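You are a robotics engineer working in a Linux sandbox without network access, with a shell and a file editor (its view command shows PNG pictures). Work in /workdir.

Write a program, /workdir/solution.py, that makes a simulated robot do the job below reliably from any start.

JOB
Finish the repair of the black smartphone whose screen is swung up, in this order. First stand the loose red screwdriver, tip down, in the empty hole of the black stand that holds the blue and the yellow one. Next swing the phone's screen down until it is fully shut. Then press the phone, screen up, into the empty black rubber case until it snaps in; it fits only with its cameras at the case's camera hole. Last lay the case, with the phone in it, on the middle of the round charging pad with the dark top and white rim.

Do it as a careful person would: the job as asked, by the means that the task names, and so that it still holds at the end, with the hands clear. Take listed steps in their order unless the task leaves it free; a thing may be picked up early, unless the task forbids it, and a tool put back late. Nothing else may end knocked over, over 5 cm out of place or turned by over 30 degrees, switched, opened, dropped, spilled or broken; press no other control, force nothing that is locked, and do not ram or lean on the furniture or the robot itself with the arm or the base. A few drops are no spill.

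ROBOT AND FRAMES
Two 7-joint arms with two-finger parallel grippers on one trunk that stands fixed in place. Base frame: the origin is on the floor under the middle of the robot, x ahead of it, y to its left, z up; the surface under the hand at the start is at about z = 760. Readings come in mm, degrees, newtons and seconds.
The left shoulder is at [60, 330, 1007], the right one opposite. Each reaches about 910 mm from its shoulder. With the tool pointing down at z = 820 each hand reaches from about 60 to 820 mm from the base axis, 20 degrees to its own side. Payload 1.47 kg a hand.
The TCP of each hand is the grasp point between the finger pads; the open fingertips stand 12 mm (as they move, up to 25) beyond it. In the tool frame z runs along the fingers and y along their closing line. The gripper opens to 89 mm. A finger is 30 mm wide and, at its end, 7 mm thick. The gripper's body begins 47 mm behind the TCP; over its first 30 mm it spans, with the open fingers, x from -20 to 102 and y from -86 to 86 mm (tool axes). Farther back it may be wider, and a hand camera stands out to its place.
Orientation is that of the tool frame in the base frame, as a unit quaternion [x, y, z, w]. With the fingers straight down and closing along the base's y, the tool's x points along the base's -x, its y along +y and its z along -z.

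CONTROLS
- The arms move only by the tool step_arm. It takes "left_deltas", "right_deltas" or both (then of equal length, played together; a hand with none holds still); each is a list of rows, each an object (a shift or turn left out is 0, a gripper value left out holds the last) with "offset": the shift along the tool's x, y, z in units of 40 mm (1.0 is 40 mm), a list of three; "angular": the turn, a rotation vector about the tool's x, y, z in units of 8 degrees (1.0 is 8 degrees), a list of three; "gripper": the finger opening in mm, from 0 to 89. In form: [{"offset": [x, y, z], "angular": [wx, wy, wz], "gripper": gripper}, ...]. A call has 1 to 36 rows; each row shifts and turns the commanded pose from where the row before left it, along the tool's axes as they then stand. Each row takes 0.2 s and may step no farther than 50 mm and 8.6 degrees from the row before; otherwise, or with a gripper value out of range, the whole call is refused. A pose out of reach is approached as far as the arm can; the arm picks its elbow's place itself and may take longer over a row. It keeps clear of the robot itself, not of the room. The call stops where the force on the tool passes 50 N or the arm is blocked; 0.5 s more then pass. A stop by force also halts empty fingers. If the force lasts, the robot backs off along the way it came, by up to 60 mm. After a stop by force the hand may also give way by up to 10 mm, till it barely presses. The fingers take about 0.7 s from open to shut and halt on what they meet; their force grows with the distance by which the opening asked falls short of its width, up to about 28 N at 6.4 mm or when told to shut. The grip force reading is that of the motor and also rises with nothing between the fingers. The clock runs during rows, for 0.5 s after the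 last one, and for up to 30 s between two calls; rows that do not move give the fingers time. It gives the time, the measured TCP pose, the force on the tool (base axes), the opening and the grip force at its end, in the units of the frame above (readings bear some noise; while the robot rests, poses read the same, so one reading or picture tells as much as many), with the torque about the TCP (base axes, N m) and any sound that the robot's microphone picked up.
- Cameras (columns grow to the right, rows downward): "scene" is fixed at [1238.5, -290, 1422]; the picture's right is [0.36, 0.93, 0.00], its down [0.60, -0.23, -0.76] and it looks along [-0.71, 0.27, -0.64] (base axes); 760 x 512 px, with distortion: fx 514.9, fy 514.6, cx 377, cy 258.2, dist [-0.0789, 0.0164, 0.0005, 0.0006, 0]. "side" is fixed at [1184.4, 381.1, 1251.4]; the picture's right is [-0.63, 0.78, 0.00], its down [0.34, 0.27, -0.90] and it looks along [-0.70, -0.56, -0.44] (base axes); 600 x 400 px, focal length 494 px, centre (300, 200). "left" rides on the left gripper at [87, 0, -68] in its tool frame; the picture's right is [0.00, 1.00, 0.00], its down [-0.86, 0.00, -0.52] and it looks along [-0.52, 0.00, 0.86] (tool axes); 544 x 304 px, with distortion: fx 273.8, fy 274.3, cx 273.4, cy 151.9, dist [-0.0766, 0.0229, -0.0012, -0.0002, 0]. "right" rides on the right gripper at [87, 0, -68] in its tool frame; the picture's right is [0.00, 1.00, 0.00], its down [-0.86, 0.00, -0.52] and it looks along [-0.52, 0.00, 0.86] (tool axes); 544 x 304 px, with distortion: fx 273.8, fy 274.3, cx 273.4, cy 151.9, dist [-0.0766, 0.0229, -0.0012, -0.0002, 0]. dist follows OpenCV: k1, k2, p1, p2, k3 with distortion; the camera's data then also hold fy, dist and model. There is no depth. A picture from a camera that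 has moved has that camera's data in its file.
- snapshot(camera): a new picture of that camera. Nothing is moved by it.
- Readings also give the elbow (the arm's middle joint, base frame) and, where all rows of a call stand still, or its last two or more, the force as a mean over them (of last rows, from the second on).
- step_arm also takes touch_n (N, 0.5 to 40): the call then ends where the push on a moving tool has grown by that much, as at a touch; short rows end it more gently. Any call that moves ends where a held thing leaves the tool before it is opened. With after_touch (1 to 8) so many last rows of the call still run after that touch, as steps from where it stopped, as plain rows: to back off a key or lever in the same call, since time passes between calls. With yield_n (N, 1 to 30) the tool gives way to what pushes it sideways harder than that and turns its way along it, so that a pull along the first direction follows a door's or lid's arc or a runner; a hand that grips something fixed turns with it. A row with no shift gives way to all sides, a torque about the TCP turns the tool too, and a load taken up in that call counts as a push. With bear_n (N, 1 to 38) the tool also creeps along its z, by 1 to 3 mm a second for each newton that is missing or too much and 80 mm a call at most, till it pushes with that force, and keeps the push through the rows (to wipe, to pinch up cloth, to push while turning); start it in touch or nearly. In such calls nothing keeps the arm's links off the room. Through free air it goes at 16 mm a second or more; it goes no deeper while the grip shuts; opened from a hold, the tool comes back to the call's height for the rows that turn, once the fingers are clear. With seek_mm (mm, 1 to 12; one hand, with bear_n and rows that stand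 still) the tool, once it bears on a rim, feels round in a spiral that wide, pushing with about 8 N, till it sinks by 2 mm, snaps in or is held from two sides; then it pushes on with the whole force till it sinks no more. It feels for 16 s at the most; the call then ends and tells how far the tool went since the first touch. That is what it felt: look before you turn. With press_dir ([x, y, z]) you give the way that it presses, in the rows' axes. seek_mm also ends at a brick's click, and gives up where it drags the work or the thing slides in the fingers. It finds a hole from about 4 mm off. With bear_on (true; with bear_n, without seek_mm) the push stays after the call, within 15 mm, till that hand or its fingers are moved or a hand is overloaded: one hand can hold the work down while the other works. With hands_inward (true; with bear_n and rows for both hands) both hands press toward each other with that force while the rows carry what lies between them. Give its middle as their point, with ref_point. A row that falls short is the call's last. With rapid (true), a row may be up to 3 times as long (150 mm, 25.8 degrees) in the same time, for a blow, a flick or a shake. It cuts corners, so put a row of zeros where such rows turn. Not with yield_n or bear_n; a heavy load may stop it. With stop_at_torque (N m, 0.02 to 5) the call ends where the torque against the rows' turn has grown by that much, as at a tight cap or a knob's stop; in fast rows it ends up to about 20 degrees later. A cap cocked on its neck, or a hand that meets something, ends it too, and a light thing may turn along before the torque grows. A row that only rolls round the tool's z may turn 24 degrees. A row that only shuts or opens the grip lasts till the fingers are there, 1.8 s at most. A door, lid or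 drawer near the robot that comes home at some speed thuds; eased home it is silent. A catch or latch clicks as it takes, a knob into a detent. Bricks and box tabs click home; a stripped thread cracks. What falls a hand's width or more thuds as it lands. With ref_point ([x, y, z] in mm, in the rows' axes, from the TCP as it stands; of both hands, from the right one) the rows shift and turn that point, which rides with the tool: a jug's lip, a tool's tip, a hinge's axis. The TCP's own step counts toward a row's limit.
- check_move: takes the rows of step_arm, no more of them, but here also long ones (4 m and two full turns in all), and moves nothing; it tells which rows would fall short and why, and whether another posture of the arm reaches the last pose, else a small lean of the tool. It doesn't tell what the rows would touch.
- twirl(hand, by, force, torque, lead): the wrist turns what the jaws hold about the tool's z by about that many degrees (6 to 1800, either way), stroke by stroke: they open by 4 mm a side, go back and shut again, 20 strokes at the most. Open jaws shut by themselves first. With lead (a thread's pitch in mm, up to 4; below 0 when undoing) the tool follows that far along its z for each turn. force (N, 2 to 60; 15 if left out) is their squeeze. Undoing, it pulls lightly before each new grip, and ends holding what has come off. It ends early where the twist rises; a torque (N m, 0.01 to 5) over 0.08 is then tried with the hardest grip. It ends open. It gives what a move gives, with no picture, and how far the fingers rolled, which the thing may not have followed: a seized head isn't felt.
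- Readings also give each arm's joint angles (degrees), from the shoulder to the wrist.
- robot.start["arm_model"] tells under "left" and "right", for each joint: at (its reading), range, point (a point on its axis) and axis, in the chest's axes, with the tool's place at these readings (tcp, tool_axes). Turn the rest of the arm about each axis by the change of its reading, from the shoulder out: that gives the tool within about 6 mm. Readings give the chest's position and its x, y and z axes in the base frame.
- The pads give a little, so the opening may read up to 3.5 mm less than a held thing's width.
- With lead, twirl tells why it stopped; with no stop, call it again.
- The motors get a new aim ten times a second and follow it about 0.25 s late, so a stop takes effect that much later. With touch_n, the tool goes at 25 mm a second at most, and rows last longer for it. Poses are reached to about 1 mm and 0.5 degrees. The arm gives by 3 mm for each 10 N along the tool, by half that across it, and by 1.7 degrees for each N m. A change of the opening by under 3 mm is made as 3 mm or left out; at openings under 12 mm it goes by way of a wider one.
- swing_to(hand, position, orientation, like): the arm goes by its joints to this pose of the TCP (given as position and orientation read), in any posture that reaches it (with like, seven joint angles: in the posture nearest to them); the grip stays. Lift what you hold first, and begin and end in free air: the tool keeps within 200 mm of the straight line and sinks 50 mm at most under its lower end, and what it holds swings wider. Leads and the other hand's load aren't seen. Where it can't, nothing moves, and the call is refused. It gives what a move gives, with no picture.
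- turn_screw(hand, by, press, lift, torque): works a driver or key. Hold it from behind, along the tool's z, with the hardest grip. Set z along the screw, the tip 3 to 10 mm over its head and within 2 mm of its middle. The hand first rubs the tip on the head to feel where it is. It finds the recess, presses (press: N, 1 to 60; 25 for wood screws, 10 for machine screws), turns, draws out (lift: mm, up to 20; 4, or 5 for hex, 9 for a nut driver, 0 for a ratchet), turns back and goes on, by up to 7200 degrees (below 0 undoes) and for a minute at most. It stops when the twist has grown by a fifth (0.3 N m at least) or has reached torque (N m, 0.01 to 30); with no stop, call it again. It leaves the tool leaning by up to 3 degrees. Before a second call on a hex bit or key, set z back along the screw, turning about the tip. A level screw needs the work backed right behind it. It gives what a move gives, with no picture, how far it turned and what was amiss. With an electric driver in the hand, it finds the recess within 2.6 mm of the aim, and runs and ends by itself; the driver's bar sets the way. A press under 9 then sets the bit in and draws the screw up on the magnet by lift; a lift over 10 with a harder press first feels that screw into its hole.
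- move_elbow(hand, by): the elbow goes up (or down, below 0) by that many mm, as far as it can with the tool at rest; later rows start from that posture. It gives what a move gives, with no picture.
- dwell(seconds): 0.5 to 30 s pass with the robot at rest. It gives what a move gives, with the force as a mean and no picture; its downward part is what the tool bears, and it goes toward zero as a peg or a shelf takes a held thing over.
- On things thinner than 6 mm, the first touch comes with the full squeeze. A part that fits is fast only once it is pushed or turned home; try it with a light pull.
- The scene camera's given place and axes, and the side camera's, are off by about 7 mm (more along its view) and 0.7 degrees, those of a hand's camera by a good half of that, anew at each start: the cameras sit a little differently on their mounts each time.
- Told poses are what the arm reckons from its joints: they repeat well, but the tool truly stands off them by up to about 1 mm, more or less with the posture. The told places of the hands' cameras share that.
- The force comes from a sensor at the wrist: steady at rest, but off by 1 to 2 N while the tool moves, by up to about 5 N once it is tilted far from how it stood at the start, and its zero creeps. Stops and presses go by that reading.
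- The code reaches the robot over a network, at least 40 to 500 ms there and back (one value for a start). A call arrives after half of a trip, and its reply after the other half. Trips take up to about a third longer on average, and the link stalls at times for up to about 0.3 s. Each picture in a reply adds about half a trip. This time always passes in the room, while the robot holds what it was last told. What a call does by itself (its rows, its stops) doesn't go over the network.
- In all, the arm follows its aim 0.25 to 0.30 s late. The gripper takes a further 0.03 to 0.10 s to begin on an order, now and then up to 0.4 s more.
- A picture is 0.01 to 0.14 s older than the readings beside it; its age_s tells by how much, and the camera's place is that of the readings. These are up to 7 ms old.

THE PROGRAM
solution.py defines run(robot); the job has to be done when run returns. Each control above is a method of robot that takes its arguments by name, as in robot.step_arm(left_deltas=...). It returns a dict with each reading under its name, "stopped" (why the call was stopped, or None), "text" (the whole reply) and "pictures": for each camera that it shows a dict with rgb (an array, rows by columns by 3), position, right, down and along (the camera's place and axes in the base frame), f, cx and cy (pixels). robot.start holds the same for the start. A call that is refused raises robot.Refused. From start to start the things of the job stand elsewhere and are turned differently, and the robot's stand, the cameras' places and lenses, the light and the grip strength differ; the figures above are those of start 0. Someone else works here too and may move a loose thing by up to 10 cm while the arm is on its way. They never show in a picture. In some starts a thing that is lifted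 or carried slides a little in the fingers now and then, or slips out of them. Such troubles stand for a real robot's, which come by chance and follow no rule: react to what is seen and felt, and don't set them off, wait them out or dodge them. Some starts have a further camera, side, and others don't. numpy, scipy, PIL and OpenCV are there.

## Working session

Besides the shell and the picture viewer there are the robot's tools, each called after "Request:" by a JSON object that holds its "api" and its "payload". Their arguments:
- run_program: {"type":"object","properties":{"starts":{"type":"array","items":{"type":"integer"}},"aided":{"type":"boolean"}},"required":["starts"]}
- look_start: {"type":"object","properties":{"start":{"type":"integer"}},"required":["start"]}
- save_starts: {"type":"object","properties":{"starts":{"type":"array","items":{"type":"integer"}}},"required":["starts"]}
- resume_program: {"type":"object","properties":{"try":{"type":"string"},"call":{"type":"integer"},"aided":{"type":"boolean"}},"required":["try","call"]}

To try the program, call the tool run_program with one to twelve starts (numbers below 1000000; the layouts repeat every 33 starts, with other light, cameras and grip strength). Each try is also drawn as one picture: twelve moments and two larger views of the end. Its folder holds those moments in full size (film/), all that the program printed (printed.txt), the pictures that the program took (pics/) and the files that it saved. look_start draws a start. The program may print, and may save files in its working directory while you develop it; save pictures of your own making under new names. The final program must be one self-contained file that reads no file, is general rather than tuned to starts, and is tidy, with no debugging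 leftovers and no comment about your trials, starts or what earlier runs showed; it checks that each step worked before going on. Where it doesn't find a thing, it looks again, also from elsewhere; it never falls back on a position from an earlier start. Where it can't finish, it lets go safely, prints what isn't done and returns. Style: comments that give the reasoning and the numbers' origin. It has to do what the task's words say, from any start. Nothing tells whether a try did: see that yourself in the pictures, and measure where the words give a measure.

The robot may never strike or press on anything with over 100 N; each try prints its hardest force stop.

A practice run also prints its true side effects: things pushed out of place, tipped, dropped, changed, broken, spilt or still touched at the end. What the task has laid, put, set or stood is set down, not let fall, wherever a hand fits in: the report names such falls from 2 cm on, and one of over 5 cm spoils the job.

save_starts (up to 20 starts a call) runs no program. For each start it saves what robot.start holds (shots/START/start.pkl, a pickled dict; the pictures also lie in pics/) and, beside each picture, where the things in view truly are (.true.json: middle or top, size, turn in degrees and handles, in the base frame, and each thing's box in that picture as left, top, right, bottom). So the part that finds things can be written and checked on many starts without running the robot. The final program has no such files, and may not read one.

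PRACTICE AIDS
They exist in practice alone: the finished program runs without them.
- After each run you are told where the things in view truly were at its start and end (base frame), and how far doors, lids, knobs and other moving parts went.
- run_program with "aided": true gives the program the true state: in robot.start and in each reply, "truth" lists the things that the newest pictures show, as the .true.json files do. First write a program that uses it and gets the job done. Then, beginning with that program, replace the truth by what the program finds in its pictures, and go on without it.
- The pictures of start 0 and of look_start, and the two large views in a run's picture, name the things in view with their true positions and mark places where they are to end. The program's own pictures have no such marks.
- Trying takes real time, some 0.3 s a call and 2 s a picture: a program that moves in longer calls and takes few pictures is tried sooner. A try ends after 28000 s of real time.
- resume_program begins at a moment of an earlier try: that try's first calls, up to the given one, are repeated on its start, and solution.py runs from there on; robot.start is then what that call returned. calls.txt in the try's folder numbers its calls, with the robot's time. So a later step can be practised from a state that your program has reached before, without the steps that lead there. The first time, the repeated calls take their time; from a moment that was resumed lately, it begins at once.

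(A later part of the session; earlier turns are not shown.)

```bash
cd /workdir && cat fin/a.py
```

```text
"""Finish the phone repair: screwdriver into its stand, screen shut, phone into its case, case onto the pad.

All looking is done with the two hand cameras. They can be taken close to a thing, and their mounting error can be
worked out from overlapping pictures of the bench, which brings the aim to about a millimetre. What that leaves open
(heights, the way into a hole, whether a catch took) is felt with the wrist sensor or heard.

Each step begins by looking at how things stand and ends by checking its result. So when a thing was moved, slipped
out of the fingers or can't be reached, the hands let go safely and the step simply begins again.

Units are mm, degrees and newtons. Places are in the base frame unless a comment names another. The robot's figures
come from its description; the things' figures are their own sizes, never their places.
"""

import collections
import copy
import itertools

import cv2
import numpy as np
from scipy import ndimage
from scipy.optimize import least_squares
from scipy.sparse.csgraph import connected_components
from scipy.spatial.distance import cdist
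from scipy.spatial.transform import Rotation

UP = np.array([0.0, 0.0, 1.0])
SIDE = {"left": 1, "right": -1}  # the sign of y on each arm's side
TABLE = 760.0  # the bench top, as given

# TCP heights for free travel. The tallest things about the work are the screwdrivers in their stand (114 mm),
# swing_to may sink by 50 mm, and the fingertips stand up to 25 mm beyond the TCP. A hand that changes posture may
# also swing its body downward, which stands out by 102 mm.
CRUISE = TABLE + 195
HIGH = TABLE + 300


class Trouble(Exception):
    """A step can't go on as planned."""


# ----------------------------------------------------------------------------------------------------------------------
# Geometry
# ----------------------------------------------------------------------------------------------------------------------

def unit(vector):
    return np.asarray(vector, float) / np.linalg.norm(vector)


def spin(vector):
    """The matrix of a rotation vector in degrees."""
    return Rotation.from_rotvec(vector, degrees=True).as_matrix()


def turn(axis, degrees):
    return spin(unit(axis) * degrees)


def tipping(direction, goal):
    """The small rotation that takes one unit vector to another near it."""
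    return Rotation.from_rotvec(np.cross(direction, goal)).as_matrix()


def heading(degrees):
    return np.array([np.cos(np.radians(degrees)), np.sin(np.radians(degrees)), 0.0])


def bearing(vector):
    return float(np.degrees(np.arctan2(vector[1], vector[0])))


def wrap(degrees):
    return (degrees + 180) % 360 - 180


def apart(a, b):
    """The distance of two points as seen from above."""
    return float(np.linalg.norm(np.subtract(a[:2], b[:2])))


def ramp(value, low, high):
    """0 at low, 1 at high: a threshold that doesn't hang on the exact value."""
    return np.clip((value - low) / (high - low), 0, 1)


def grid(centre, half, step, z):
    """Level points round a centre, as an array of x by y by 3."""
    x, y = (np.arange(-h, h + step / 2, step) + c for c, h in zip(centre, np.broadcast_to(half, 2)))
    return np.stack(np.meshgrid(x, y, [z], indexing="ij"), -1)[:, :, 0]


class Pose:
    """A place p with axes R. pose * other chains two poses; pose + shift moves one along the base's axes."""

    def __init__(self, p, R):
        self.p, self.R = np.array(p, float), R

    @property
    def yaw(self):
        return bearing(self.R[:, 0])

    @property
    def tilt(self):
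        return np.degrees(np.arccos(min(abs(self.R[2, 2]), 1)))

    def point(self, local):
        return self.p + np.asarray(local, float) @ self.R.T

    def local(self, points):
        return (np.asarray(points, float) - self.p) @ self.R

    def twist_to(self, other):
        """The rotation vector that leads to the other pose, in this one's axes."""
        return Rotation.from_matrix(self.R.T @ other.R).as_rotvec(degrees=True)

    def __mul__(self, other):
        return Pose(self.point(other.p), self.R @ other.R)

    def __add__(self, shift):
        return Pose(self.p + shift, self.R)

    def inverse(self):
        return Pose(-self.p @ self.R, self.R.T)

    def at_height(self, z):
        return self + (z - self.p[2]) * UP

    def at_least(self, z):
        return self.at_height(max(z, self.p[2]))

    def level(self, z=TABLE):
        """A thing's pose as it would lie flat at that height."""
        return Pose(self.p, turn(UP, self.yaw)).at_height(z)


class Box:
    """A rectangle with rounded corners in a thing's own x-y plane."""

    def __init__(self, x0, x1, y0, y1, radius=0.0):
        self.middle = np.array([x0 + x1, y0 + y1]) / 2
        self.core = np.abs([x1 - x0, y1 - y0]) / 2 - radius
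        self.radius = radius

    def distance(self, points):
        """How far the points lie outside the border; negative inside."""
        beyond = np.abs(points[..., :2] - self.middle) - self.core
        return np.linalg.norm(np.maximum(beyond, 0), axis=-1) + np.minimum(beyond.max(-1), 0) - self.radius

    def rim(self, low, high, inward=False):
        """The border as edges (see there), about one in 2.6 mm."""
        angles = np.arange(7.5, 360, 15) if self.core.any() else np.arange(2.5, 360, 5)
        normals = [heading(angle)[:2] for angle in angles]
        spots = [np.sign(normal) * self.core + normal * self.radius for normal in normals]
        for axis, side in itertools.product((0, 1), (-1, 1)):
            normal, along = np.eye(2)[axis] * side, np.eye(2)[1 - axis]
            for share in np.linspace(-1, 1, int(self.core[1 - axis] / 1.3)):
                normals.append(normal)
                spots.append(normal * (self.core + self.radius) + along * self.core * share)
        return edges(np.array(spots) + self.middle, np.array(normals) * (-1 if inward else 1), low, high)


def edges(spots, normals, low, high):
    """Points of an outline as rows of x, y, low, high and the normal, which points to the brighter side.

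    There are two heights because a wall is outlined by its foot where it faces the camera, elsewhere by its top.
    """
    return np.c_[spots, np.broadcast_to(low, len(spots)), np.broadcast_to(high, len(spots)), normals]


# ----------------------------------------------------------------------------------------------------------------------
# The hands
# ----------------------------------------------------------------------------------------------------------------------

# A hand seen along its fingers, in tool axes: the open fingers' knuckles, and the body with the camera.
HAND_OUTLINE = [Box(-22, 22, -88, 88, 10), Box(-40, 112, -42, 42, 20)]

# The last joint ends at 175 degrees; the arm can make up for some 40 more by moving its elbow.
WRIST_LIMIT = 215


def tool(yaw, pitch=0.0):
    """The axes of a hand that points down with its camera's side toward yaw, the fingers pitched to that side."""
    return turn(UP, yaw) @ np.diag([1.0, -1.0, -1.0]) @ turn([0, 1, 0], pitch)


def fingertip(opening):
    """How far the fingertips stand beyond the TCP. They move on an arc, from 12 mm when open to 25 nearly shut."""
    return float(np.interp(opening, [0, 12, 30, 50, 72, 80, 89], [23.8, 24.8, 24.5, 22.4, 17.6, 15.2, 11.6]))


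def swing_and_roll(a, b):
    """The turn from pose a to pose b, split into the swing of the z axis (a rotation vector) and a roll about it."""
    axis = np.cross(a.R[:, 2], b.R[:, 2])
    sine = np.linalg.norm(axis)
    swing = axis / (sine + 1e-12) * np.degrees(np.arctan2(sine, a.R[:, 2] @ b.R[:, 2]))
    return swing, bearing(((spin(swing) @ a.R).T @ b.R)[:, 0])


def path(start, poses, laps, step, angle):
    """Straight lines through the poses, cut to that step and angle. A lap of 1 or -1 rolls the long way round."""
    line = [start]
    for b, lap in zip(poses, laps or [0] * len(poses)):
        a = line[-1]
        swing, roll = swing_and_roll(a, b)
        roll += 360 * lap
        count = int(max(np.linalg.norm(b.p - a.p) / step, np.hypot(np.linalg.norm(swing), roll) / angle)) + 1
        line += [Pose(a.p + (b.p - a.p) * t, spin(swing * t) @ a.R @ turn(UP, roll * t))
                 for t in np.arange(1, count + 1) / count]
    return line


def row(shift, twist):
    """A row of step_arm, whose units are 40 mm and 8 degrees."""
    return {"offset": (shift / 40).tolist(), "angular": (twist / 8).tolist()}


def rows_along(line):
    return [row(a.local(b.p), a.twist_to(b)) for a, b in zip(line, line[1:])]


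class Hand:
    """One arm with its gripper and camera. The newest readings and the sounds heard are shared by both hands."""

    def __init__(self, robot, name, readings, sounds):
        self.robot, self.name, self.readings, self.sounds = robot, name, readings, sounds
        self.shoulder = np.array([60.0, 330.0 * SIDE[name], 1007.0])
        picture = robot.start["pictures"][name]
        axes = np.transpose([picture[axis] for axis in ("right", "down", "along")])
        self.camera = self.pose.inverse() * Pose(picture["position"], axes)  # in the tool frame
        self.calibration = Calibration(self.camera)
        self.load = None  # the model of what the fingers hold
        self.load_pose = None  # its pose in the tool frame
        self.load_width = 0.0
        self.trail = []  # the poses passed since the grasp

    # Readings

    def read(self, key):
        return np.array(self.readings[f"{self.name}_{key}"], float)

    @property
    def pose(self):
        return Pose(self.read("position"), Rotation.from_quat(self.read("orientation")).as_matrix())

    @property
    def opening(self):
        return float(self.read("grip_width"))

    def take(self, reply):
        """Keep a reply's readings and sounds, and tell why the call was stopped, if it was."""
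        self.readings.update(reply)
        if reply.get("heard"):
            self.sounds.append(str(reply["heard"]))
        return reply.get("stopped")

    def heard(self, word):
        return any(word in sound for sound in self.sounds)

    # Reach

    def wrist_ways(self, poses, wrist):
        """The ways for the last joint to get through the poses, best first, as (worst angle, last angle, laps).

        That joint's angle is about the hand's yaw against the arm's direction. Only real turns, made well above
        the things on the bench, may go the long way round, and only where that gains 20 degrees near the limit.
        """
        ways = [(abs(wrist), wrist, [])]
        for a, b in zip(poses, poses[1:]):
            change = swing_and_roll(a, b)[1] + wrap(bearing(b.p - self.shoulder) - bearing(a.p - self.shoulder))
            free = np.linalg.norm(a.twist_to(b)) > 10 and min(a.p[2], b.p[2]) > TABLE + 150
            turns = [(lap, change + 360 * lap) for lap in ((0, -1, 1) if free else (0,))]
            ways = [(max(worst, abs(angle + by), 100) + 20 * abs(lap), angle + by, laps + [lap])
                    for worst, angle, laps in ways for lap, by in turns]
        return sorted(ways)

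    def strain(self, poses):
        """How awkward the poses are for this arm; infinite where they are surely beyond it.

        The wrist lies some 200 mm behind the TCP. The arm is at ease with it 300 to 650 mm out from the shoulder
        and fully stretched before 780.
        """
        reaches = [apart(pose.p - 200 * pose.R[:, 2], self.shoulder) for pose in poses]
        near, far = min(reaches), max(reaches)
        wrist = self.wrist_ways(poses, wrap(bearing(poses[0].p - self.shoulder) - poses[0].yaw))[0][0]
        if far > 780 or wrist > WRIST_LIMIT:
            return np.inf
        return far / 200 + max(far - 650, 0) / 10 + max(300 - near, 0) / 25 + max(wrist - 150, 0) / 5

    def plan(self, poses):
        """The laps with which the arm gets through the poses from where it stands, or None. Nothing moves."""
        wrist = -SIDE[self.name] * self.read("joint angles")[6]
        for worst, _, laps in self.wrist_ways([self.pose, *poses], wrist)[:3]:
            if worst >= WRIST_LIMIT:
                break
            rows = rows_along(path(self.pose, poses, laps, 400, 60))
            try:
                verdict = self.robot.check_move(**{f"{self.name}_deltas": rows})
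            except self.robot.Refused:
                continue
            if not any("short" in key for key in verdict):
                return laps
        return None

    # Moving

    def send(self, rows, **options):
        """Play rows, 36 to a call, and tell why they were stopped, if they were."""
        for first in range(0, len(rows), 36):
            stopped = self.take(self.robot.step_arm(**{f"{self.name}_deltas": rows[first:first + 36]}, **options))
            if stopped:
                return stopped
        return None

    def move(self, poses, laps=None, step=45, angle=8, **options):
        """Move through the poses, unchecked. The step sets the speed; a row may be 50 mm and 8.6 degrees long."""
        line = path(self.pose, poses, laps, step, angle)
        stopped = self.send(rows_along(line), **options)
        self.trail += [self.pose] if stopped or options else line[1:]
        return stopped

    def go(self, *poses, laps=None, step=45, angle=8):
        """Move through the poses and check that the hand, with its load, has arrived."""
        stopped = self.move(poses, laps, step, angle)
        self.check_load()
        if stopped and "held thing" not in stopped:
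            raise Trouble(f"the {self.name} arm was {stopped}")
        if np.linalg.norm(self.pose.p - poses[-1].p) > 3:
            self.move(poses[-1:])
        if np.linalg.norm(self.pose.p - poses[-1].p) > 5:
            raise Trouble(f"the {self.name} arm fell short")

    def rise(self, height):
        """Go straight up to that height; a second time if a lasting force stopped the first."""
        for _ in range(2):
            if self.pose.p[2] < height - 5:
                self.move([self.pose.at_height(height)])

    def swing(self, goal):
        """Go by the joints to a place over the goal, in the plain elbow-up posture. False if that can't be done."""
        plain = abs(self.read("joint angles")[4]) < 75 and self.pose.R[2, 2] < -0.8
        height = CRUISE if plain else HIGH
        self.rise(height)
        goal, outward, side = goal.at_least(height), bearing(goal.p - self.shoulder), SIDE[self.name]
        posture = [-side * outward, 10, 0, 110, 0, 60, -side * wrap(outward - goal.yaw)]
        try:
            return not self.take(self.robot.swing_to(hand=self.name, position=goal.p.tolist(), like=posture,
                                                     orientation=Rotation.from_matrix(goal.R).as_quat().tolist()))
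        except self.robot.Refused:
            return False

    def travel(self, goal, *then):
        """Go to the goal from above, provided that the arm can go on from there through the other poses."""
        if not self.swing(goal):
            return False
        if then or np.linalg.norm(self.pose.p - goal.p) > 5:
            if not self.plan([goal, *then]):
                return False
            self.go(goal)
        return True

    def park(self):
        """Wait high up on the arm's own side, out of the other arm's way and view."""
        spot = Pose([350, 450 * SIDE[self.name], HIGH + 30], tool(0))
        if np.linalg.norm(self.pose.p - spot.p) > 20:
            self.swing(spot)

    def settle(self, goal):
        """Work off the millimetre by which a move may miss, 60 % at a time so as not to overshoot."""
        for _ in range(4):
            now = self.pose
            if apart(goal.p, now.p) < 0.25 and np.linalg.norm(now.twist_to(goal)) < 0.2:
                break
            self.send([row(0.6 * now.local(goal.p), 0.6 * now.twist_to(goal))])

    def touch(self, goal, force=3.0, step=2.0):
        """Creep toward the goal; True if something was met. The force lies just over the sensor's 2 N error."""
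        stopped = self.move([goal], step=step, angle=2, touch_n=force)
        self.check_load()
        return bool(stopped)

    def press_until(self, sound):
        """Press ever harder till the sound is heard, then lift off. Catches and push fits take up to 35 N."""
        for force in (12, 24, 32, 38):
            if not self.heard(sound):
                self.send([{}] * 6, bear_n=force)
        note('pressed', None, None, self.pose.p[2] - fingertip(self.opening) - TABLE, self.sounds, self.read('force'))
        self.rise(self.pose.p[2] + 30)
        return self.heard(sound)

    # Holding

    @property
    def holds(self):
        """Whether the load is still there; without it the fingers shut further."""
        return self.load is not None and abs(self.opening - self.load_width) < 4

    @property
    def held(self):
        """The load's pose in the base frame."""
        return self.pose * self.load_pose

    def placing(self, pose):
        """The tool's pose that puts the load at this one."""
        return pose * self.load_pose.inverse()

    def check_load(self):
        if self.load and not self.holds:
            raise Trouble(f"the {self.load.name} slipped out of the fingers")

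    def set_opening(self, opening):
        self.load = None
        self.send([{"gripper": opening}])

    def grasp(self, model, pose):
        """Shut the fingers on a thing at that pose. The pads give, so the opening may read 3.5 mm under its width."""
        before = self.opening
        self.set_opening(0)
        width = self.opening
        if not model.width - 4 < width < model.width + 2:
            self.set_opening(min(before, 89))
            raise Trouble(f"the fingers shut to {width:.0f} mm, not on the {model.name}")
        self.load, self.load_width, self.load_pose = model, width, self.pose.inverse() * pose
        self.trail = [self.pose]

    def release(self):
        """Open only as far as clears the load: there is little room, and a rod may come to lean in its hole."""
        self.set_opening(min(self.opening + (14 if self.opening < 30 else 7), 89))

    def put_back(self):
        """Lower the load onto the place where it was taken, by the way it came, which is known to be free."""
        origin = self.trail[0]
        self.go(*[pose.at_least(origin.p[2] + 12) for pose in reversed(self.trail)])
        self.touch(origin + -2 * UP)

    # Looking

    def look(self, past_load=True):
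        reply = self.robot.snapshot(camera=self.name)
        self.take(reply)
        view = View(reply["pictures"][self.name], self)
        return view.without(self.held.point(self.load.hull)) if self.load and past_load else view

    def look_at(self, point, yaw, pitch):
        """A view from cruising height with the point in its middle, or None if the arm doesn't get there."""
        R = tool(yaw, pitch)
        along, camera = R @ self.camera.R[:, 2], R @ self.camera.p
        if not self.travel(Pose(point - camera + along * (CRUISE + camera[2] - point[2]) / along[2], R)):
            return None
        if self.opening < 80:
            self.set_opening(89)  # shut fingers stand in the middle of the picture
        return self.look()

    def calibrate(self, views):
        """Improve the camera's mounting with further views. Beyond 18, the many pairs only cost time."""
        if len(self.calibration.flats) < 18:
            self.camera = self.calibration.refine([view for view in views if view.hand is self])


# ----------------------------------------------------------------------------------------------------------------------
# Pictures
# ----------------------------------------------------------------------------------------------------------------------

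class View:
    """A hand camera's picture. It keeps the tool's pose, not the camera's, and so gains from later calibration."""

    def __init__(self, picture, hand):
        self.rgb = np.asarray(picture["rgb"], np.float32)
        self.focal = np.array([picture["f"], picture.get("fy", picture["f"])])
        self.centre = np.array([picture["cx"], picture["cy"]])
        self.dist = picture.get("dist", [0] * 5)
        self.hand, self.tool_pose = hand, hand.pose
        self.clear = np.ones(self.rgb.shape[:2], np.uint8)  # 0 where something is known to be in the way

        # A finger is 30 mm wide, 7 thick at its end and thicker toward the knuckle; 2 mm are added all round.
        profile = ((-2, 2), (9, 2), (-2, -45), (13, -18), (26, -45))
        for side in (-1, 1):
            self.hide(hand.pose.point([(x, side * (hand.opening / 2 + y), fingertip(hand.opening) + z)
                                       for x in (-17, 17) for y, z in profile]))

    def hide(self, corners):
        cv2.fillConvexPoly(self.clear, cv2.convexHull(self.pixels(corners).round().astype(np.int32)), 0)

    def without(self, corners):
        """The same view with the body between these corners, if any, masked out."""
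        view = copy.copy(self)
        if corners is not None:
            view.clear = self.clear.copy()
            view.hide(corners)
        return view

    @property
    def camera(self):
        return self.tool_pose * self.hand.camera

    def pixels(self, points):
        """Project with OpenCV's lens model. Points far outside are clamped, or the model would fold them back in."""
        local = self.camera.local(points)
        depth = np.maximum(local[..., 2], 1.0)
        x, y = np.clip(local[..., 0] / depth, -1.4, 1.4), np.clip(local[..., 1] / depth, -1.4, 1.4)
        k1, k2, p1, p2, k3 = self.dist
        r2 = x * x + y * y
        radial = 1 + r2 * (k1 + r2 * (k2 + r2 * k3))
        bent = np.stack([x * radial + 2 * p1 * x * y + p2 * (r2 + 2 * x * x),
                         y * radial + 2 * p2 * x * y + p1 * (r2 + 2 * y * y)], -1)
        return bent * self.focal + self.centre

    def colours(self, points, image=None):
        """What the picture, or an image made from it, shows at a 2-D array of points, and which of them it sees."""
        pixels = self.pixels(points).astype(np.float32)
        image = self.rgb if image is None else image
        return (cv2.remap(image, pixels, None, cv2.INTER_LINEAR, borderMode=cv2.BORDER_REPLICATE),
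                cv2.remap(self.clear[:-1, :-1], pixels, None, cv2.INTER_NEAREST) > 0)


Flat = collections.namedtuple("Flat", "tool camera image seen")


class Calibration:
    """Works out how a camera truly sits on its hand.

    Pictures are projected onto the bench top, where they look alike, and corners are tracked from one to another.
    With the right mounting the two rays to such a corner meet, and they do so a little over the bench top.
    """

    STEP = 1.3  # about a pixel from 350 mm away
    PLANE = grid((480, 0), (420, 850), STEP, TABLE + 4)  # all that the arms reach
    SPREAD = np.array([4, 4, 4, 0.4, 0.4, 0.4])  # the stated error of the mounting

    def __init__(self, told):
        self.told, self.flats, self.matches = told, [], []

    def flatten(self, view):
        """The view's fine detail on the plane, free of its brightness and shading."""
        colour, seen = view.colours(self.PLANE)
        grey = np.log(colour.sum(2) + 40)
        grey -= cv2.GaussianBlur(grey, None, 5)
        seen &= np.linalg.norm(self.PLANE - view.camera.p, axis=2) < 600
        return Flat(view.tool_pose, view.camera, np.clip(128 + 150 * grey, 0, 255).astype(np.uint8),
                    cv2.erode(seen.astype(np.uint8), np.ones((17, 17))))

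    def match(self, a, b):
        """Keep the rays to those corners that can be tracked from a to b and back to where they were."""
        here = cv2.goodFeaturesToTrack(a.image, 200, 0.05, 8, mask=a.seen & b.seen, blockSize=7)
        if here is None or np.linalg.norm(a.camera.p - b.camera.p) < 40:
            return
        there = cv2.calcOpticalFlowPyrLK(a.image, b.image, here, None, winSize=(15, 15), maxLevel=2)[0]
        back = cv2.calcOpticalFlowPyrLK(b.image, a.image, there, None, winSize=(15, 15), maxLevel=2)[0]
        good = (np.linalg.norm(back - here, axis=2)[:, 0] < 0.3) & (np.linalg.norm(there - here, axis=2)[:, 0] < 15)
        rays = [flat.camera.local(self.PLANE[0, 0] + self.STEP * np.c_[spots[good, 0, ::-1], np.zeros(good.sum())])
                for flat, spots in ((a, here), (b, there))]
        self.matches.append((a.tool, b.tool, *rays))

    def mounting(self, error):
        return self.told * Pose(error[:3], spin(error[3:]))

    def misses(self, error):
        """By how much the rays miss each other and, weakly, the middle height of the flat things on the bench."""
        camera, gaps = self.mounting(error), [0.5 * error / self.SPREAD]
        for tool_a, tool_b, ray_a, ray_b in self.matches:
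            a, b = tool_a * camera, tool_b * camera
            ray_a, ray_b, base = ray_a @ a.R.T, ray_b @ b.R.T, b.p - a.p
            across = np.cross(ray_a, ray_b)
            size = np.linalg.norm(across, axis=1)
            height = a.p[2] + ray_a[:, 2] * (np.cross(base, ray_b) * across).sum(1) / size ** 2 - TABLE
            gaps += [across @ base / size, (height - 7) * 0.07]
        return np.concatenate(gaps)

    def refine(self, views):
        """Add views and return the best mounting. False matches are shed from 2 mm on, then from 0.5."""
        for flat in map(self.flatten, views):
            for earlier in self.flats:
                self.match(earlier, flat)
            self.flats.append(flat)
        error = np.zeros(6)
        for scale in (2.0, 0.5):
            error = least_squares(self.misses, error, loss="cauchy", f_scale=scale, x_scale=self.SPREAD, ftol=1e-5).x
        return self.mounting(error)


def top_view(views, plane):
    """The plane as seen from above, and where it is seen at all.

    Each spot takes the median of the views, so that a glare or a tall thing in one of them is outvoted. Steep and
    near views weigh most.
    """
    colours, weights = [], []
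    for view in views:
        colour, seen = view.colours(plane)
        ray = view.camera.p - plane
        reach = np.linalg.norm(ray, axis=2)
        colours.append(colour)
        weights.append(seen * (ray[..., 2] / reach) ** 4 / reach + 1e-12)
    colours, weights = np.array(colours), np.array(weights)
    order = np.argsort(colours.sum(3), axis=0)
    below = np.cumsum(np.take_along_axis(weights, order, 0), axis=0)
    middle = np.take_along_axis(order, (below < below[-1] / 2).sum(0, keepdims=True), 0)
    return np.take_along_axis(colours, middle[..., None], 0)[0], below[-1] > 1e-8


# Tones say, on the 0 to 255 scale of RGB, how much of a quality a colour has. Shades grade that from 0 to 1, on wide
# ramps and mostly by ratios, since the cameras' brightness and colour cast vary.

def brightness(rgb):
    return rgb.max(-1)


def whiteness(rgb):
    return rgb.min(-1)


def unblackness(rgb):
    """Brightness plus saturation, which sets a dark green or brown mat apart from a black thing on it."""
    return 2 * rgb.max(-1) - rgb.min(-1)


def redness(rgb):
    """About zero for grey, orange and brown, whose green lies midway between their red and their blue."""
    return rgb[..., 0] - 2 * rgb[..., 1] + rgb[..., 2]


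def dark(rgb):
    return ramp(np.log(unblackness(rgb) + 1), np.log(125), np.log(48))


def light(rgb):
    return ramp(np.log(whiteness(rgb) + 1), np.log(45), np.log(190))


def red(rgb):
    return ramp(redness(rgb) / (rgb[..., 0] + rgb[..., 1] + 20), 0.1, 0.4) * (rgb[..., 0] > rgb[..., 2])


def blue(rgb):
    return ramp((rgb[..., 2] - rgb[..., :2].max(-1)) / (rgb[..., 2] + rgb[..., 1] + 20), 0.1, 0.25)


def yellow(rgb):
    return ramp((rgb[..., :2].min(-1) - rgb[..., 2]) / (rgb[..., 2] + rgb[..., 1] + 20), 0.38, 0.55)


def green(rgb):
    return ramp(rgb[..., 1] - np.maximum(rgb[..., 0], rgb[..., 2]), 25, 50)
```

```bash
cd /workdir && cat fin/b.py
```

```text
# ----------------------------------------------------------------------------------------------------------------------
# What the things look like
# ----------------------------------------------------------------------------------------------------------------------

# At that height, a shade is stronger in the band "more" than in the band "less". Bands are distances from the box's
# border; "full" is the contrast that counts as a perfect answer.
Test = collections.namedtuple("Test", "shade height box more less full", defaults=[1])
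INSIDE, AROUND = (-99, -1), (2, 8)


class Model:
    """A thing's looks in its own frame, which has its origin under the thing's middle and x along its length.

    tests find it among the clutter. Its outline, across which the tone rises, then gives its exact pose. enough is
    the rating from which it counts as found, well under that of a clear view. After period degrees it looks the
    same again. tall is a box and the height up to which the thing hides its own outline there. size is given for
    what is picked up.
    """

    def __init__(self, name, tests, outline, tone, enough=0.0, period=360, tall=None, size=(0, 0, 0)):
        self.name, self.tests, self.outline, self.tone = name, tests, outline, tone
        self.enough, self.period, self.tall = enough, period, tall
        self.width, self.thickness = size[1:]
        self.hull = np.array(list(itertools.product((-1, 1), (-1, 1), (0, 2)))) * size / 2


# The case is 152 x 78 x 10 mm, with its camera hole toward +x. The hole shows the bench, which tells the empty case
# from the other black slabs about, and its two ends apart.
CASE_BOX, CASE_HOLE = Box(-76, 76, -39, 39, 14), Box(42, 67, -33, -7.5, 6)
CASE = Model(
    "case",
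    [Test(dark, 5, CASE_BOX, (-12, -2), AROUND), Test(dark, 5, CASE_BOX, INSIDE, AROUND),
     Test(dark, 2, CASE_HOLE, (1.5, 6), (-99, -3))],
    np.r_[CASE_BOX.rim(1.5, 9), CASE_HOLE.rim(0.5, 1.3, inward=True)], unblackness, enough=0.2)
CASED_PHONE = Model(
    "phone in its case", CASE.tests[:2], CASE_BOX.rim(1.5, 9), unblackness,
    enough=0.28, period=180, size=(152, 78, 10))

# The phone is 146 x 72 x 8 mm, with its cameras toward +x and the screen hinged along its -y side. While it is open,
# its bright frame and three metal plates inside show which end is which; once it is shut, that has to be remembered.
PHONE_BOX = Box(-73, 73, -36, 36, 11.5)
PLATES = [Box(-66, -51, 4, 29), Box(-38, -25, -29, -13), Box(46, 69, -29, -4)]
OPEN_PHONE = Model(
    "open phone",
    [*(Test(light, 5, plate, INSIDE, (1, 4)) for plate in PLATES),
     Test(light, 5, PHONE_BOX, (-2, 0.5), AROUND), Test(dark, 5, PHONE_BOX, (-7, -3), (-1.5, 0.5))],
    np.concatenate([plate.rim(5, 5, inward=True) for plate in PLATES] + [Box(-71, 71, -34, 34, 10).rim(6, 6)]),
    brightness, enough=0.1, tall=(Box(-73, 73, -46, -35), 80))
SHUT_PHONE = Model(
    "shut phone", [Test(dark, 5, PHONE_BOX, (-12, -3), AROUND), Test(dark, 5, PHONE_BOX, INSIDE, AROUND)],
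    PHONE_BOX.rim(7, 7), unblackness, enough=0.28, period=180, size=(146, 72, 8))


def handle_outline():
    """The two sides of the screwdriver's waisted handle, and its two ends."""
    along = np.arange(-22, 54, 2.5)
    radius = np.interp(along, [-23, 0, 15, 38, 55], [6, 6, 5, 5, 5.8])
    sides = [edges(np.c_[along, side * radius], np.tile([0, side], (len(along), 1)), 6, 6) for side in (-1, 1)]
    ends = [edges(np.c_[[x] * 5, np.linspace(-1, 1, 5)], np.tile([np.sign(x), 0], (5, 1)), 6 - end, 6 + end)
            for x, end in ((-33, 2.5), (55, 5))]
    return np.concatenate(sides + ends)


# The screwdriver is 110 mm long: a bright blade of 22 mm toward -x and a red handle 12 mm thick. Both ends of the
# handle are tested by themselves so that a shorter red thing doesn't pass.
DRIVER_TIP = np.array([-55.0, 0.0, 6.0])
DRIVER = Model(
    "red screwdriver",
    [Test(red, 6, Box(-33, 55, -5.5, 5.5, 2), INSIDE, AROUND), Test(red, 6, Box(35, 55, -5, 5), INSIDE, AROUND),
     Test(red, 6, Box(-33, -13, -5, 5), INSIDE, AROUND), Test(light, 6, Box(-54, -35, -2.5, 2.5), INSIDE, (1, 5))],
    handle_outline(), lambda rgb: -redness(rgb), enough=0.24, size=(110, 12, 12))

# The stand is a plate of 90 x 44 x 4 mm with three tubes, 14 mm wide inside and 42 high. The blue and the yellow
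# handle rise from them, but cover only a few hundredths of the area over the tubes.
STAND_BOX = Box(-45, 45, -22, 22, 5)
SOCKETS = np.array([[-28.5, 0, 0], [0, 0, 0], [28.5, 0, 0]])
STAND = Model(
    "screwdriver stand",
    [Test(dark, 4, STAND_BOX, INSIDE, AROUND), Test(dark, 4, STAND_BOX, (-5, -1), (1, 5)),
     *(Test(colour, 80, Box(-36, 36, -8, 8, 8), (-99, 0), (30, 40), 0.03) for colour in (blue, yellow))],
    STAND_BOX.rim(0.5, 4), unblackness, enough=0.2, period=180, tall=(Box(-40, 40, -11.5, 11.5), 41))

# The pad is 10 mm high, with a dark top 79 mm across in a white rim of 90. Only that rim shows beside the case.
PAD_HEIGHT = 10
PAD_TOP = Box(-39.5, 39.5, -39.5, 39.5, 39.5)
PAD = Model(
    "charging pad", [Test(light, PAD_HEIGHT, PAD_TOP, (1, 6), less) for less in ((-8, -2), (-35, -8), (10, 16))],
    PAD_TOP.rim(PAD_HEIGHT, PAD_HEIGHT), whiteness, enough=0.16, period=1)
PAD_RIM = Model("charging pad", [], Box(-45, 45, -45, 45, 45).rim(3, 9), lambda rgb: -whiteness(rgb), period=1)


# ----------------------------------------------------------------------------------------------------------------------
# Finding things
# ----------------------------------------------------------------------------------------------------------------------

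# How freely a fit may move a pose: along x, y, z, about them, and by how many pixels blur may swell the outline.
LYING = np.array([20, 20, 0.02, 0.02, 0.02, 20, 1])
PROPPED = np.array([20, 20, 10, 5, 5, 20, 0.5])  # with one end on something


def contrast(test, shades, distance, step):
    """A test's answer, from 0.01 to 1, at every spot of a map of (shade, seen). Bands hardly seen give none."""
    means, shares = [], []
    for inner, outer in (test.more, test.less):
        band = ramp(distance - inner, -step / 2, step / 2) - ramp(distance - outer, -step / 2, step / 2)
        sums = cv2.filter2D(shades, -1, (band / band.sum()).astype(np.float32))
        means.append(sums[..., 0] / np.maximum(sums[..., 1], 1e-3))
        shares.append(sums[..., 1])
    return np.clip((means[0] - means[1]) * ramp(np.minimum(*shares), 0, 0.4) / test.full, 0.01, 1)


def search(model, views, centre, half, step=2.0, count=3, yaws=None):
    """Slide and turn the model over the top view and return the best few (score, pose), well apart.

    The score is the tests' geometric mean, so that every one of them has to answer.
    """
    plane = grid(centre, np.add(half, 90), step, centre[2])  # no model reaches further than 90 mm from its middle
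    spots = grid((0, 0), step * (88 // step), step, 0)
    tops = {height: top_view(views, plane + height * UP) for height in {test.height for test in model.tests}}
    maps = []
    for test in model.tests:
        colour, seen = tops[test.height]
        maps.append(np.dstack([test.shade(colour) * seen, seen]).astype(np.float32))
    yaws = np.arange(0, model.period, 4) if yaws is None else yaws
    scores = [np.prod([contrast(test, shades, test.box.distance(spots @ turn(UP, yaw)), step)
                       for test, shades in zip(model.tests, maps)], axis=0) for yaw in yaws]
    best, which = np.max(scores, 0) ** (1 / len(maps)), np.argmax(scores, 0)
    best[(np.abs(plane[..., :2] - centre[:2]) > half).any(-1)] = -1
    found = []
    for _ in range(count):
        at = np.unravel_index(best.argmax(), best.shape)
        found.append((float(best[at]), Pose(plane[at], turn(UP, yaws[which[at]]))))
        best[np.linalg.norm(plane - plane[at], axis=2) < np.min(half) / 4] = -1
    return found


def measure_edges(model, view, tone, pose, reach, swell):
    """Look for the outline within that reach of where the pose puts it.

    For each of its points in view this gives how a change of the pose shifts it (columns as in LYING), how far off
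    the edge lies, and by how much the tone rises there from pixel to pixel.
    """
    spots, low, high = model.outline[:, :2], model.outline[:, 2], model.outline[:, 3]
    normals = np.c_[model.outline[:, 4:], np.zeros(len(spots))]
    eye = pose.local(view.camera.p)
    facing = ((eye[:2] - spots) * normals[:, :2]).sum(1) > 0
    points = np.c_[spots, np.where(facing, low, high)]
    ray = points - eye
    pixel = np.linalg.norm(ray, axis=1) / view.focal[0]

    # The edge is the steepest rise along the normal, the nearer the better; the middle of its upper half places it.
    offsets = np.linspace(-reach, reach, 41)
    lines = points[:, None] + normals[:, None] * (offsets + swell * pixel[:, None])[..., None]
    values, seen = view.colours(pose.point(lines), tone)
    slope = ndimage.gaussian_filter1d(values, 2.0, axis=1, order=1, mode="nearest") / (offsets[1] - offsets[0])
    peak = (slope * (1 - 0.5 * (offsets / reach) ** 2)).argmax(1)
    steepest = slope[np.arange(len(peak)), peak]
    weight = np.maximum(slope - 0.5 * steepest[:, None], 1e-9) * (np.abs(np.arange(41) - peak[:, None]) <= 10)

    use = seen.all(1)
    if model.tall:
        box, top = model.tall
        climb = np.linspace(0, 1, 12)[:, None] * (top - points[:, 2]) / ray[:, 2]
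        use &= (points[:, 2] > top) | (box.distance(points + climb[..., None] * ray) > 0).all(0)
    pull = normals - np.outer((normals * ray).sum(1) / ray[:, 2], UP)  # seen at a slant, a rise looks like a shift
    effects = np.c_[pull, np.radians(np.cross(points, pull)), pixel]
    return effects[use], (weight @ offsets / weight.sum(1))[use], (steepest * pixel)[use]


def fit(model, views, pose, slack=LYING, reaches=(5, 3, 1.5, 1.5)):
    """Move the pose till the outline lies on the edges in the views, looking less far each time.

    Returns the pose and its support: the share of the outline with a sharp edge within 0.8 mm, about a pixel.
    """
    tones = [model.tone(cv2.GaussianBlur(view.rgb, None, 0.7)) for view in views]
    moved = np.zeros(7)
    for reach in reaches:
        measures = [measure_edges(model, view, tone, pose, reach, moved[6]) for view, tone in zip(views, tones)]
        effects, gaps, rises = map(np.concatenate, zip(*measures))
        sharp = ramp(rises, 2, 8)  # grain alone makes a rise of about 2
        change = np.zeros(7)
        for _ in range(6):  # least squares, weighted anew so that the edges of other things drop out
            weighted = effects.T * (sharp / (1 + ((gaps - effects @ change) / (reach / 4)) ** 2))
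            change = np.linalg.solve(weighted @ effects + np.diag(slack ** -2.0), weighted @ gaps - moved / slack ** 2)
        moved += change
        pose = pose * Pose(change[:3], spin(change[3:6]))
    return pose, float(np.sum(sharp * (np.abs(gaps - effects @ change) < 0.8)) / max(len(gaps), 20))


def same_way_round(model, pose, before):
    """Of a symmetric thing's two poses, the one nearer to how it lay before."""
    flipped = model.period == 180 and abs(wrap(pose.yaw - before.yaw)) > 90
    return Pose(pose.p, pose.R @ turn(UP, 180 * flipped))


def recognise(model, views, near):
    """The thing's best pose within 115 mm of a guess (it may have been moved by 100), and a rating from 0 to 1."""
    candidates = search(model, views, near.p, 115, count=2)
    if model is DRIVER:
        # It is so thin that the views don't agree on it at the wrong height, and it may lie on the clutter.
        for lift in (8, 16):
            candidates += search(model, views, near.at_height(TABLE + lift).p, 115, count=1)
    elif model.width:
        # Next to another black thing the tests answer weakly, so the guess and its surroundings get a fit as well.
        candidates += search(model, views, near.p + 6 * UP, 45, yaws=near.yaw + np.arange(-28, 29, 4))
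        candidates.append((0.25, near))
    results = []
    for score, rough in candidates:
        rough = same_way_round(model, rough, near)
        pose, support = fit(model, views, rough.at_height(TABLE if model is DRIVER else near.p[2]))
        if model.width:
            propped, better = fit(model, views, rough.at_least(TABLE + 7), PROPPED, (8, 5, 3, 1.5, 1.5))
            if better > support + 0.04 and TABLE - 5 < propped.p[2] < TABLE + 30:
                pose, support = propped, better
        # The edge of any long red thing supports the handle's outline, so its tests have to be clear by themselves.
        doubtful = model is DRIVER and score <= 0.45
        results.append((pose, 0.0 if doubtful else score * support ** 2))
    note('recognise', model, max(results, key=lambda result: result[1])[0], len(views), max(r[1] for r in results))
    return max(results, key=lambda result: result[1])


class Bench:
    """The two hands, and what is known about the things so far."""

    # Where the left hand looks from in a survey, as x, y, z over HIGH, yaw and pitch; the right hand mirrors it.
    # The views overlap from different sides, as the calibration needs. Later surveys are shifted and turned.
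    OUTLOOKS = ((310, 330, 0, -130, -10), (420, 220, 25, -90, 0), (490, 200, 25, -15, 25), (400, 200, 25, 20, 10),
                (440, 200, -40, 90, 0))
    SHIFTS = ((0, 0, 0), (60, -70, 35), (-40, 80, -35))

    def __init__(self, robot):
        readings, sounds = dict(robot.start), []
        self.hands = [Hand(robot, name, readings, sounds) for name in SIDE]
        self.first_views = [View(robot.start["pictures"][hand.name], hand) for hand in self.hands]
        self.surveys = []  # the views of each survey
        self.close_views = []  # those of the last close look
        self.poses = {}  # where each model was last seen or left
        self.attempt = 0  # how often the present step has been begun before
        self.rods = None  # the stand's three feet and the tops of the three screwdrivers in it
        self.bare_spot = None  # a pose at which the screwdriver could be gripped
        self.ways = None  # onto the pad
        self.way = None  # the one taken, with its hold
        self.untidy = None  # points where things of unknown height stand about the pad

    def make_room(self, hand):
        for other in self.hands:
            if other is not hand:
                other.park()

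    def hands_near(self, point):
        return sorted(self.hands, key=lambda hand: apart(point, hand.shoulder))

    def survey(self):
        """Look over all that the arms reach, and calibrate the cameras on it."""
        views = [] if self.surveys else list(self.first_views)
        shift_x, shift_y, twist = self.SHIFTS[len(self.surveys) % len(self.SHIFTS)]
        for hand in self.hands:
            if self.surveys:
                self.make_room(hand)
            side = SIDE[hand.name]
            for x, y, z, yaw, pitch in self.OUTLOOKS:
                if hand.travel(Pose([x + shift_x, (y + shift_y) * side, HIGH + z], tool((yaw + twist) * side, pitch))):
                    views.append(hand.look())
            hand.calibrate(views)
            hand.park()
        self.surveys.append(views)
        return views

    def look_closely(self, point, twist):
        """Two views of a point by one camera, if possible from sides 120 degrees apart, so that errors cancel."""
        for hand in self.hands_near(point):
            self.make_room(hand)
            outward, views = bearing(point - hand.shoulder) + twist, []
            nearer = 1 if wrap(hand.pose.yaw - outward) > 0 else -1
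            for yaw, pitch in ((60, 20), (-60, 20), (0, 10), (130, 0), (-130, 0)):
                view = hand.look_at(point, outward + nearer * yaw, pitch)
                views += [view] if view else []
                if len(views) == 2:
                    hand.calibrate(views)
                    return views
        return []

    def inspect(self, model, guess, hidden=None, twist=0):
        """Look closely at a guess and return the thing's pose, or None. hidden are the corners of a look-alike."""
        before = self.poses.get(model)
        for _ in range(2):
            self.close_views = self.look_closely(guess.p, twist)
            if not self.close_views:
                return None
            pose, rating = recognise(model, [view.without(hidden) for view in self.close_views], guess)
            expected = before and apart(pose.p, before.p) < 25 and abs(wrap(pose.yaw - before.yaw)) < 15
            if rating < model.enough * (0.6 if expected else 1):  # where it is expected, less evidence will do
                return None
            if apart(pose.p, guess.p) < 40:
                break
            guess = pose  # seen near the pictures' border: look again, straight at it
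        self.poses[model] = same_way_round(model, pose, before or pose)
        return self.poses[model]

    def guesses(self, model, hidden):
        """Places worth a close look: where the thing just was, then the best in old surveys, then in new ones."""
        known = self.poses.get(model)
        if known:
            yield from (known, known)  # the second look comes from other sides
            centre, half, surveys = known.at_height(TABLE).p, 200, []
        else:
            centre, half, surveys = np.array([540, 0, TABLE]), (300, 700), list(self.surveys)
        fresh = (self.survey() for _ in range(min(2, 6 - len(self.surveys))))  # two at a time, six in all
        for views in itertools.chain(surveys, fresh):
            views = [view.without(hidden) for view in views]
            ranked = []
            for score, pose in search(model, views, centre, half, 2.5, count=8):
                views.sort(key=lambda view: (not view.colours([[pose.p]])[1].all(), apart(view.camera.p, pose.p)))
                ranked.append((score * fit(model, views[:3], pose)[1] ** 2, pose))
                note('guess', model, pose, round(score, 2), round(ranked[-1][0], 2))
            ranked.sort(key=lambda entry: -entry[0])
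            least = max(model.enough / 3, ranked[0][0] / 2)  # from afar a thing rates lower
            yield from (pose for rating, pose in ranked
                        if rating > least and (not known or apart(pose.p, centre) < half))

    def find(self, model, hidden=None):
        for guess, twist in zip(self.guesses(model, hidden), itertools.cycle((0, 35, -35))):
            pose = self.inspect(model, guess, hidden, twist)
            if pose:
                return pose
        raise Trouble(f"the {model.name} is nowhere to be seen")

    def choose(self, options):
        """Take a hand to the first pose of the cheapest (cost, option, poses) that an arm can go through.

        Returns the hand and the option. Repeated attempts begin further down among the nearly as cheap ones, so
        as not to fail in the same way again.
        """
        ranked = [(cost + hand.strain(poses), hand, option, poses)
                  for cost, option, poses in options for hand in self.hands]
        ranked = sorted((entry for entry in ranked if entry[0] < np.inf), key=lambda entry: entry[0])[:24]
        skip = self.attempt // 2 % max(sum(entry[0] < ranked[0][0] + 8 for entry in ranked), 1)
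        for _, hand, option, poses in ranked[skip:] + ranked[:skip]:
            self.make_room(hand)
            note('choose', None, None, hand.name, _)
            if hand.travel(*poses):
                return hand, option
        raise Trouble("neither arm reaches")

    def close_in(self, hand, model, hover, hidden=None):
        """Measure a thing again from the hand's hover(pose) over it, where the picture is finest.

        This also shows whether somebody has moved it while the arm was on its way.
        """
        for _ in range(3):
            before = self.poses[model]
            pose, support = fit(model, [hand.look().without(hidden)], before)
            note('close_in', model, pose, round(support, 2))
            if support < 0.5 or apart(pose.p, before.p) > 6:
                raise Trouble(f"the {model.name} is not where it was")
            self.poses[model] = pose
            if apart(pose.p, before.p) < 2.5:
                return pose
            hand.go(hover(pose))
        raise Trouble(f"the {model.name} doesn't lie still")
```

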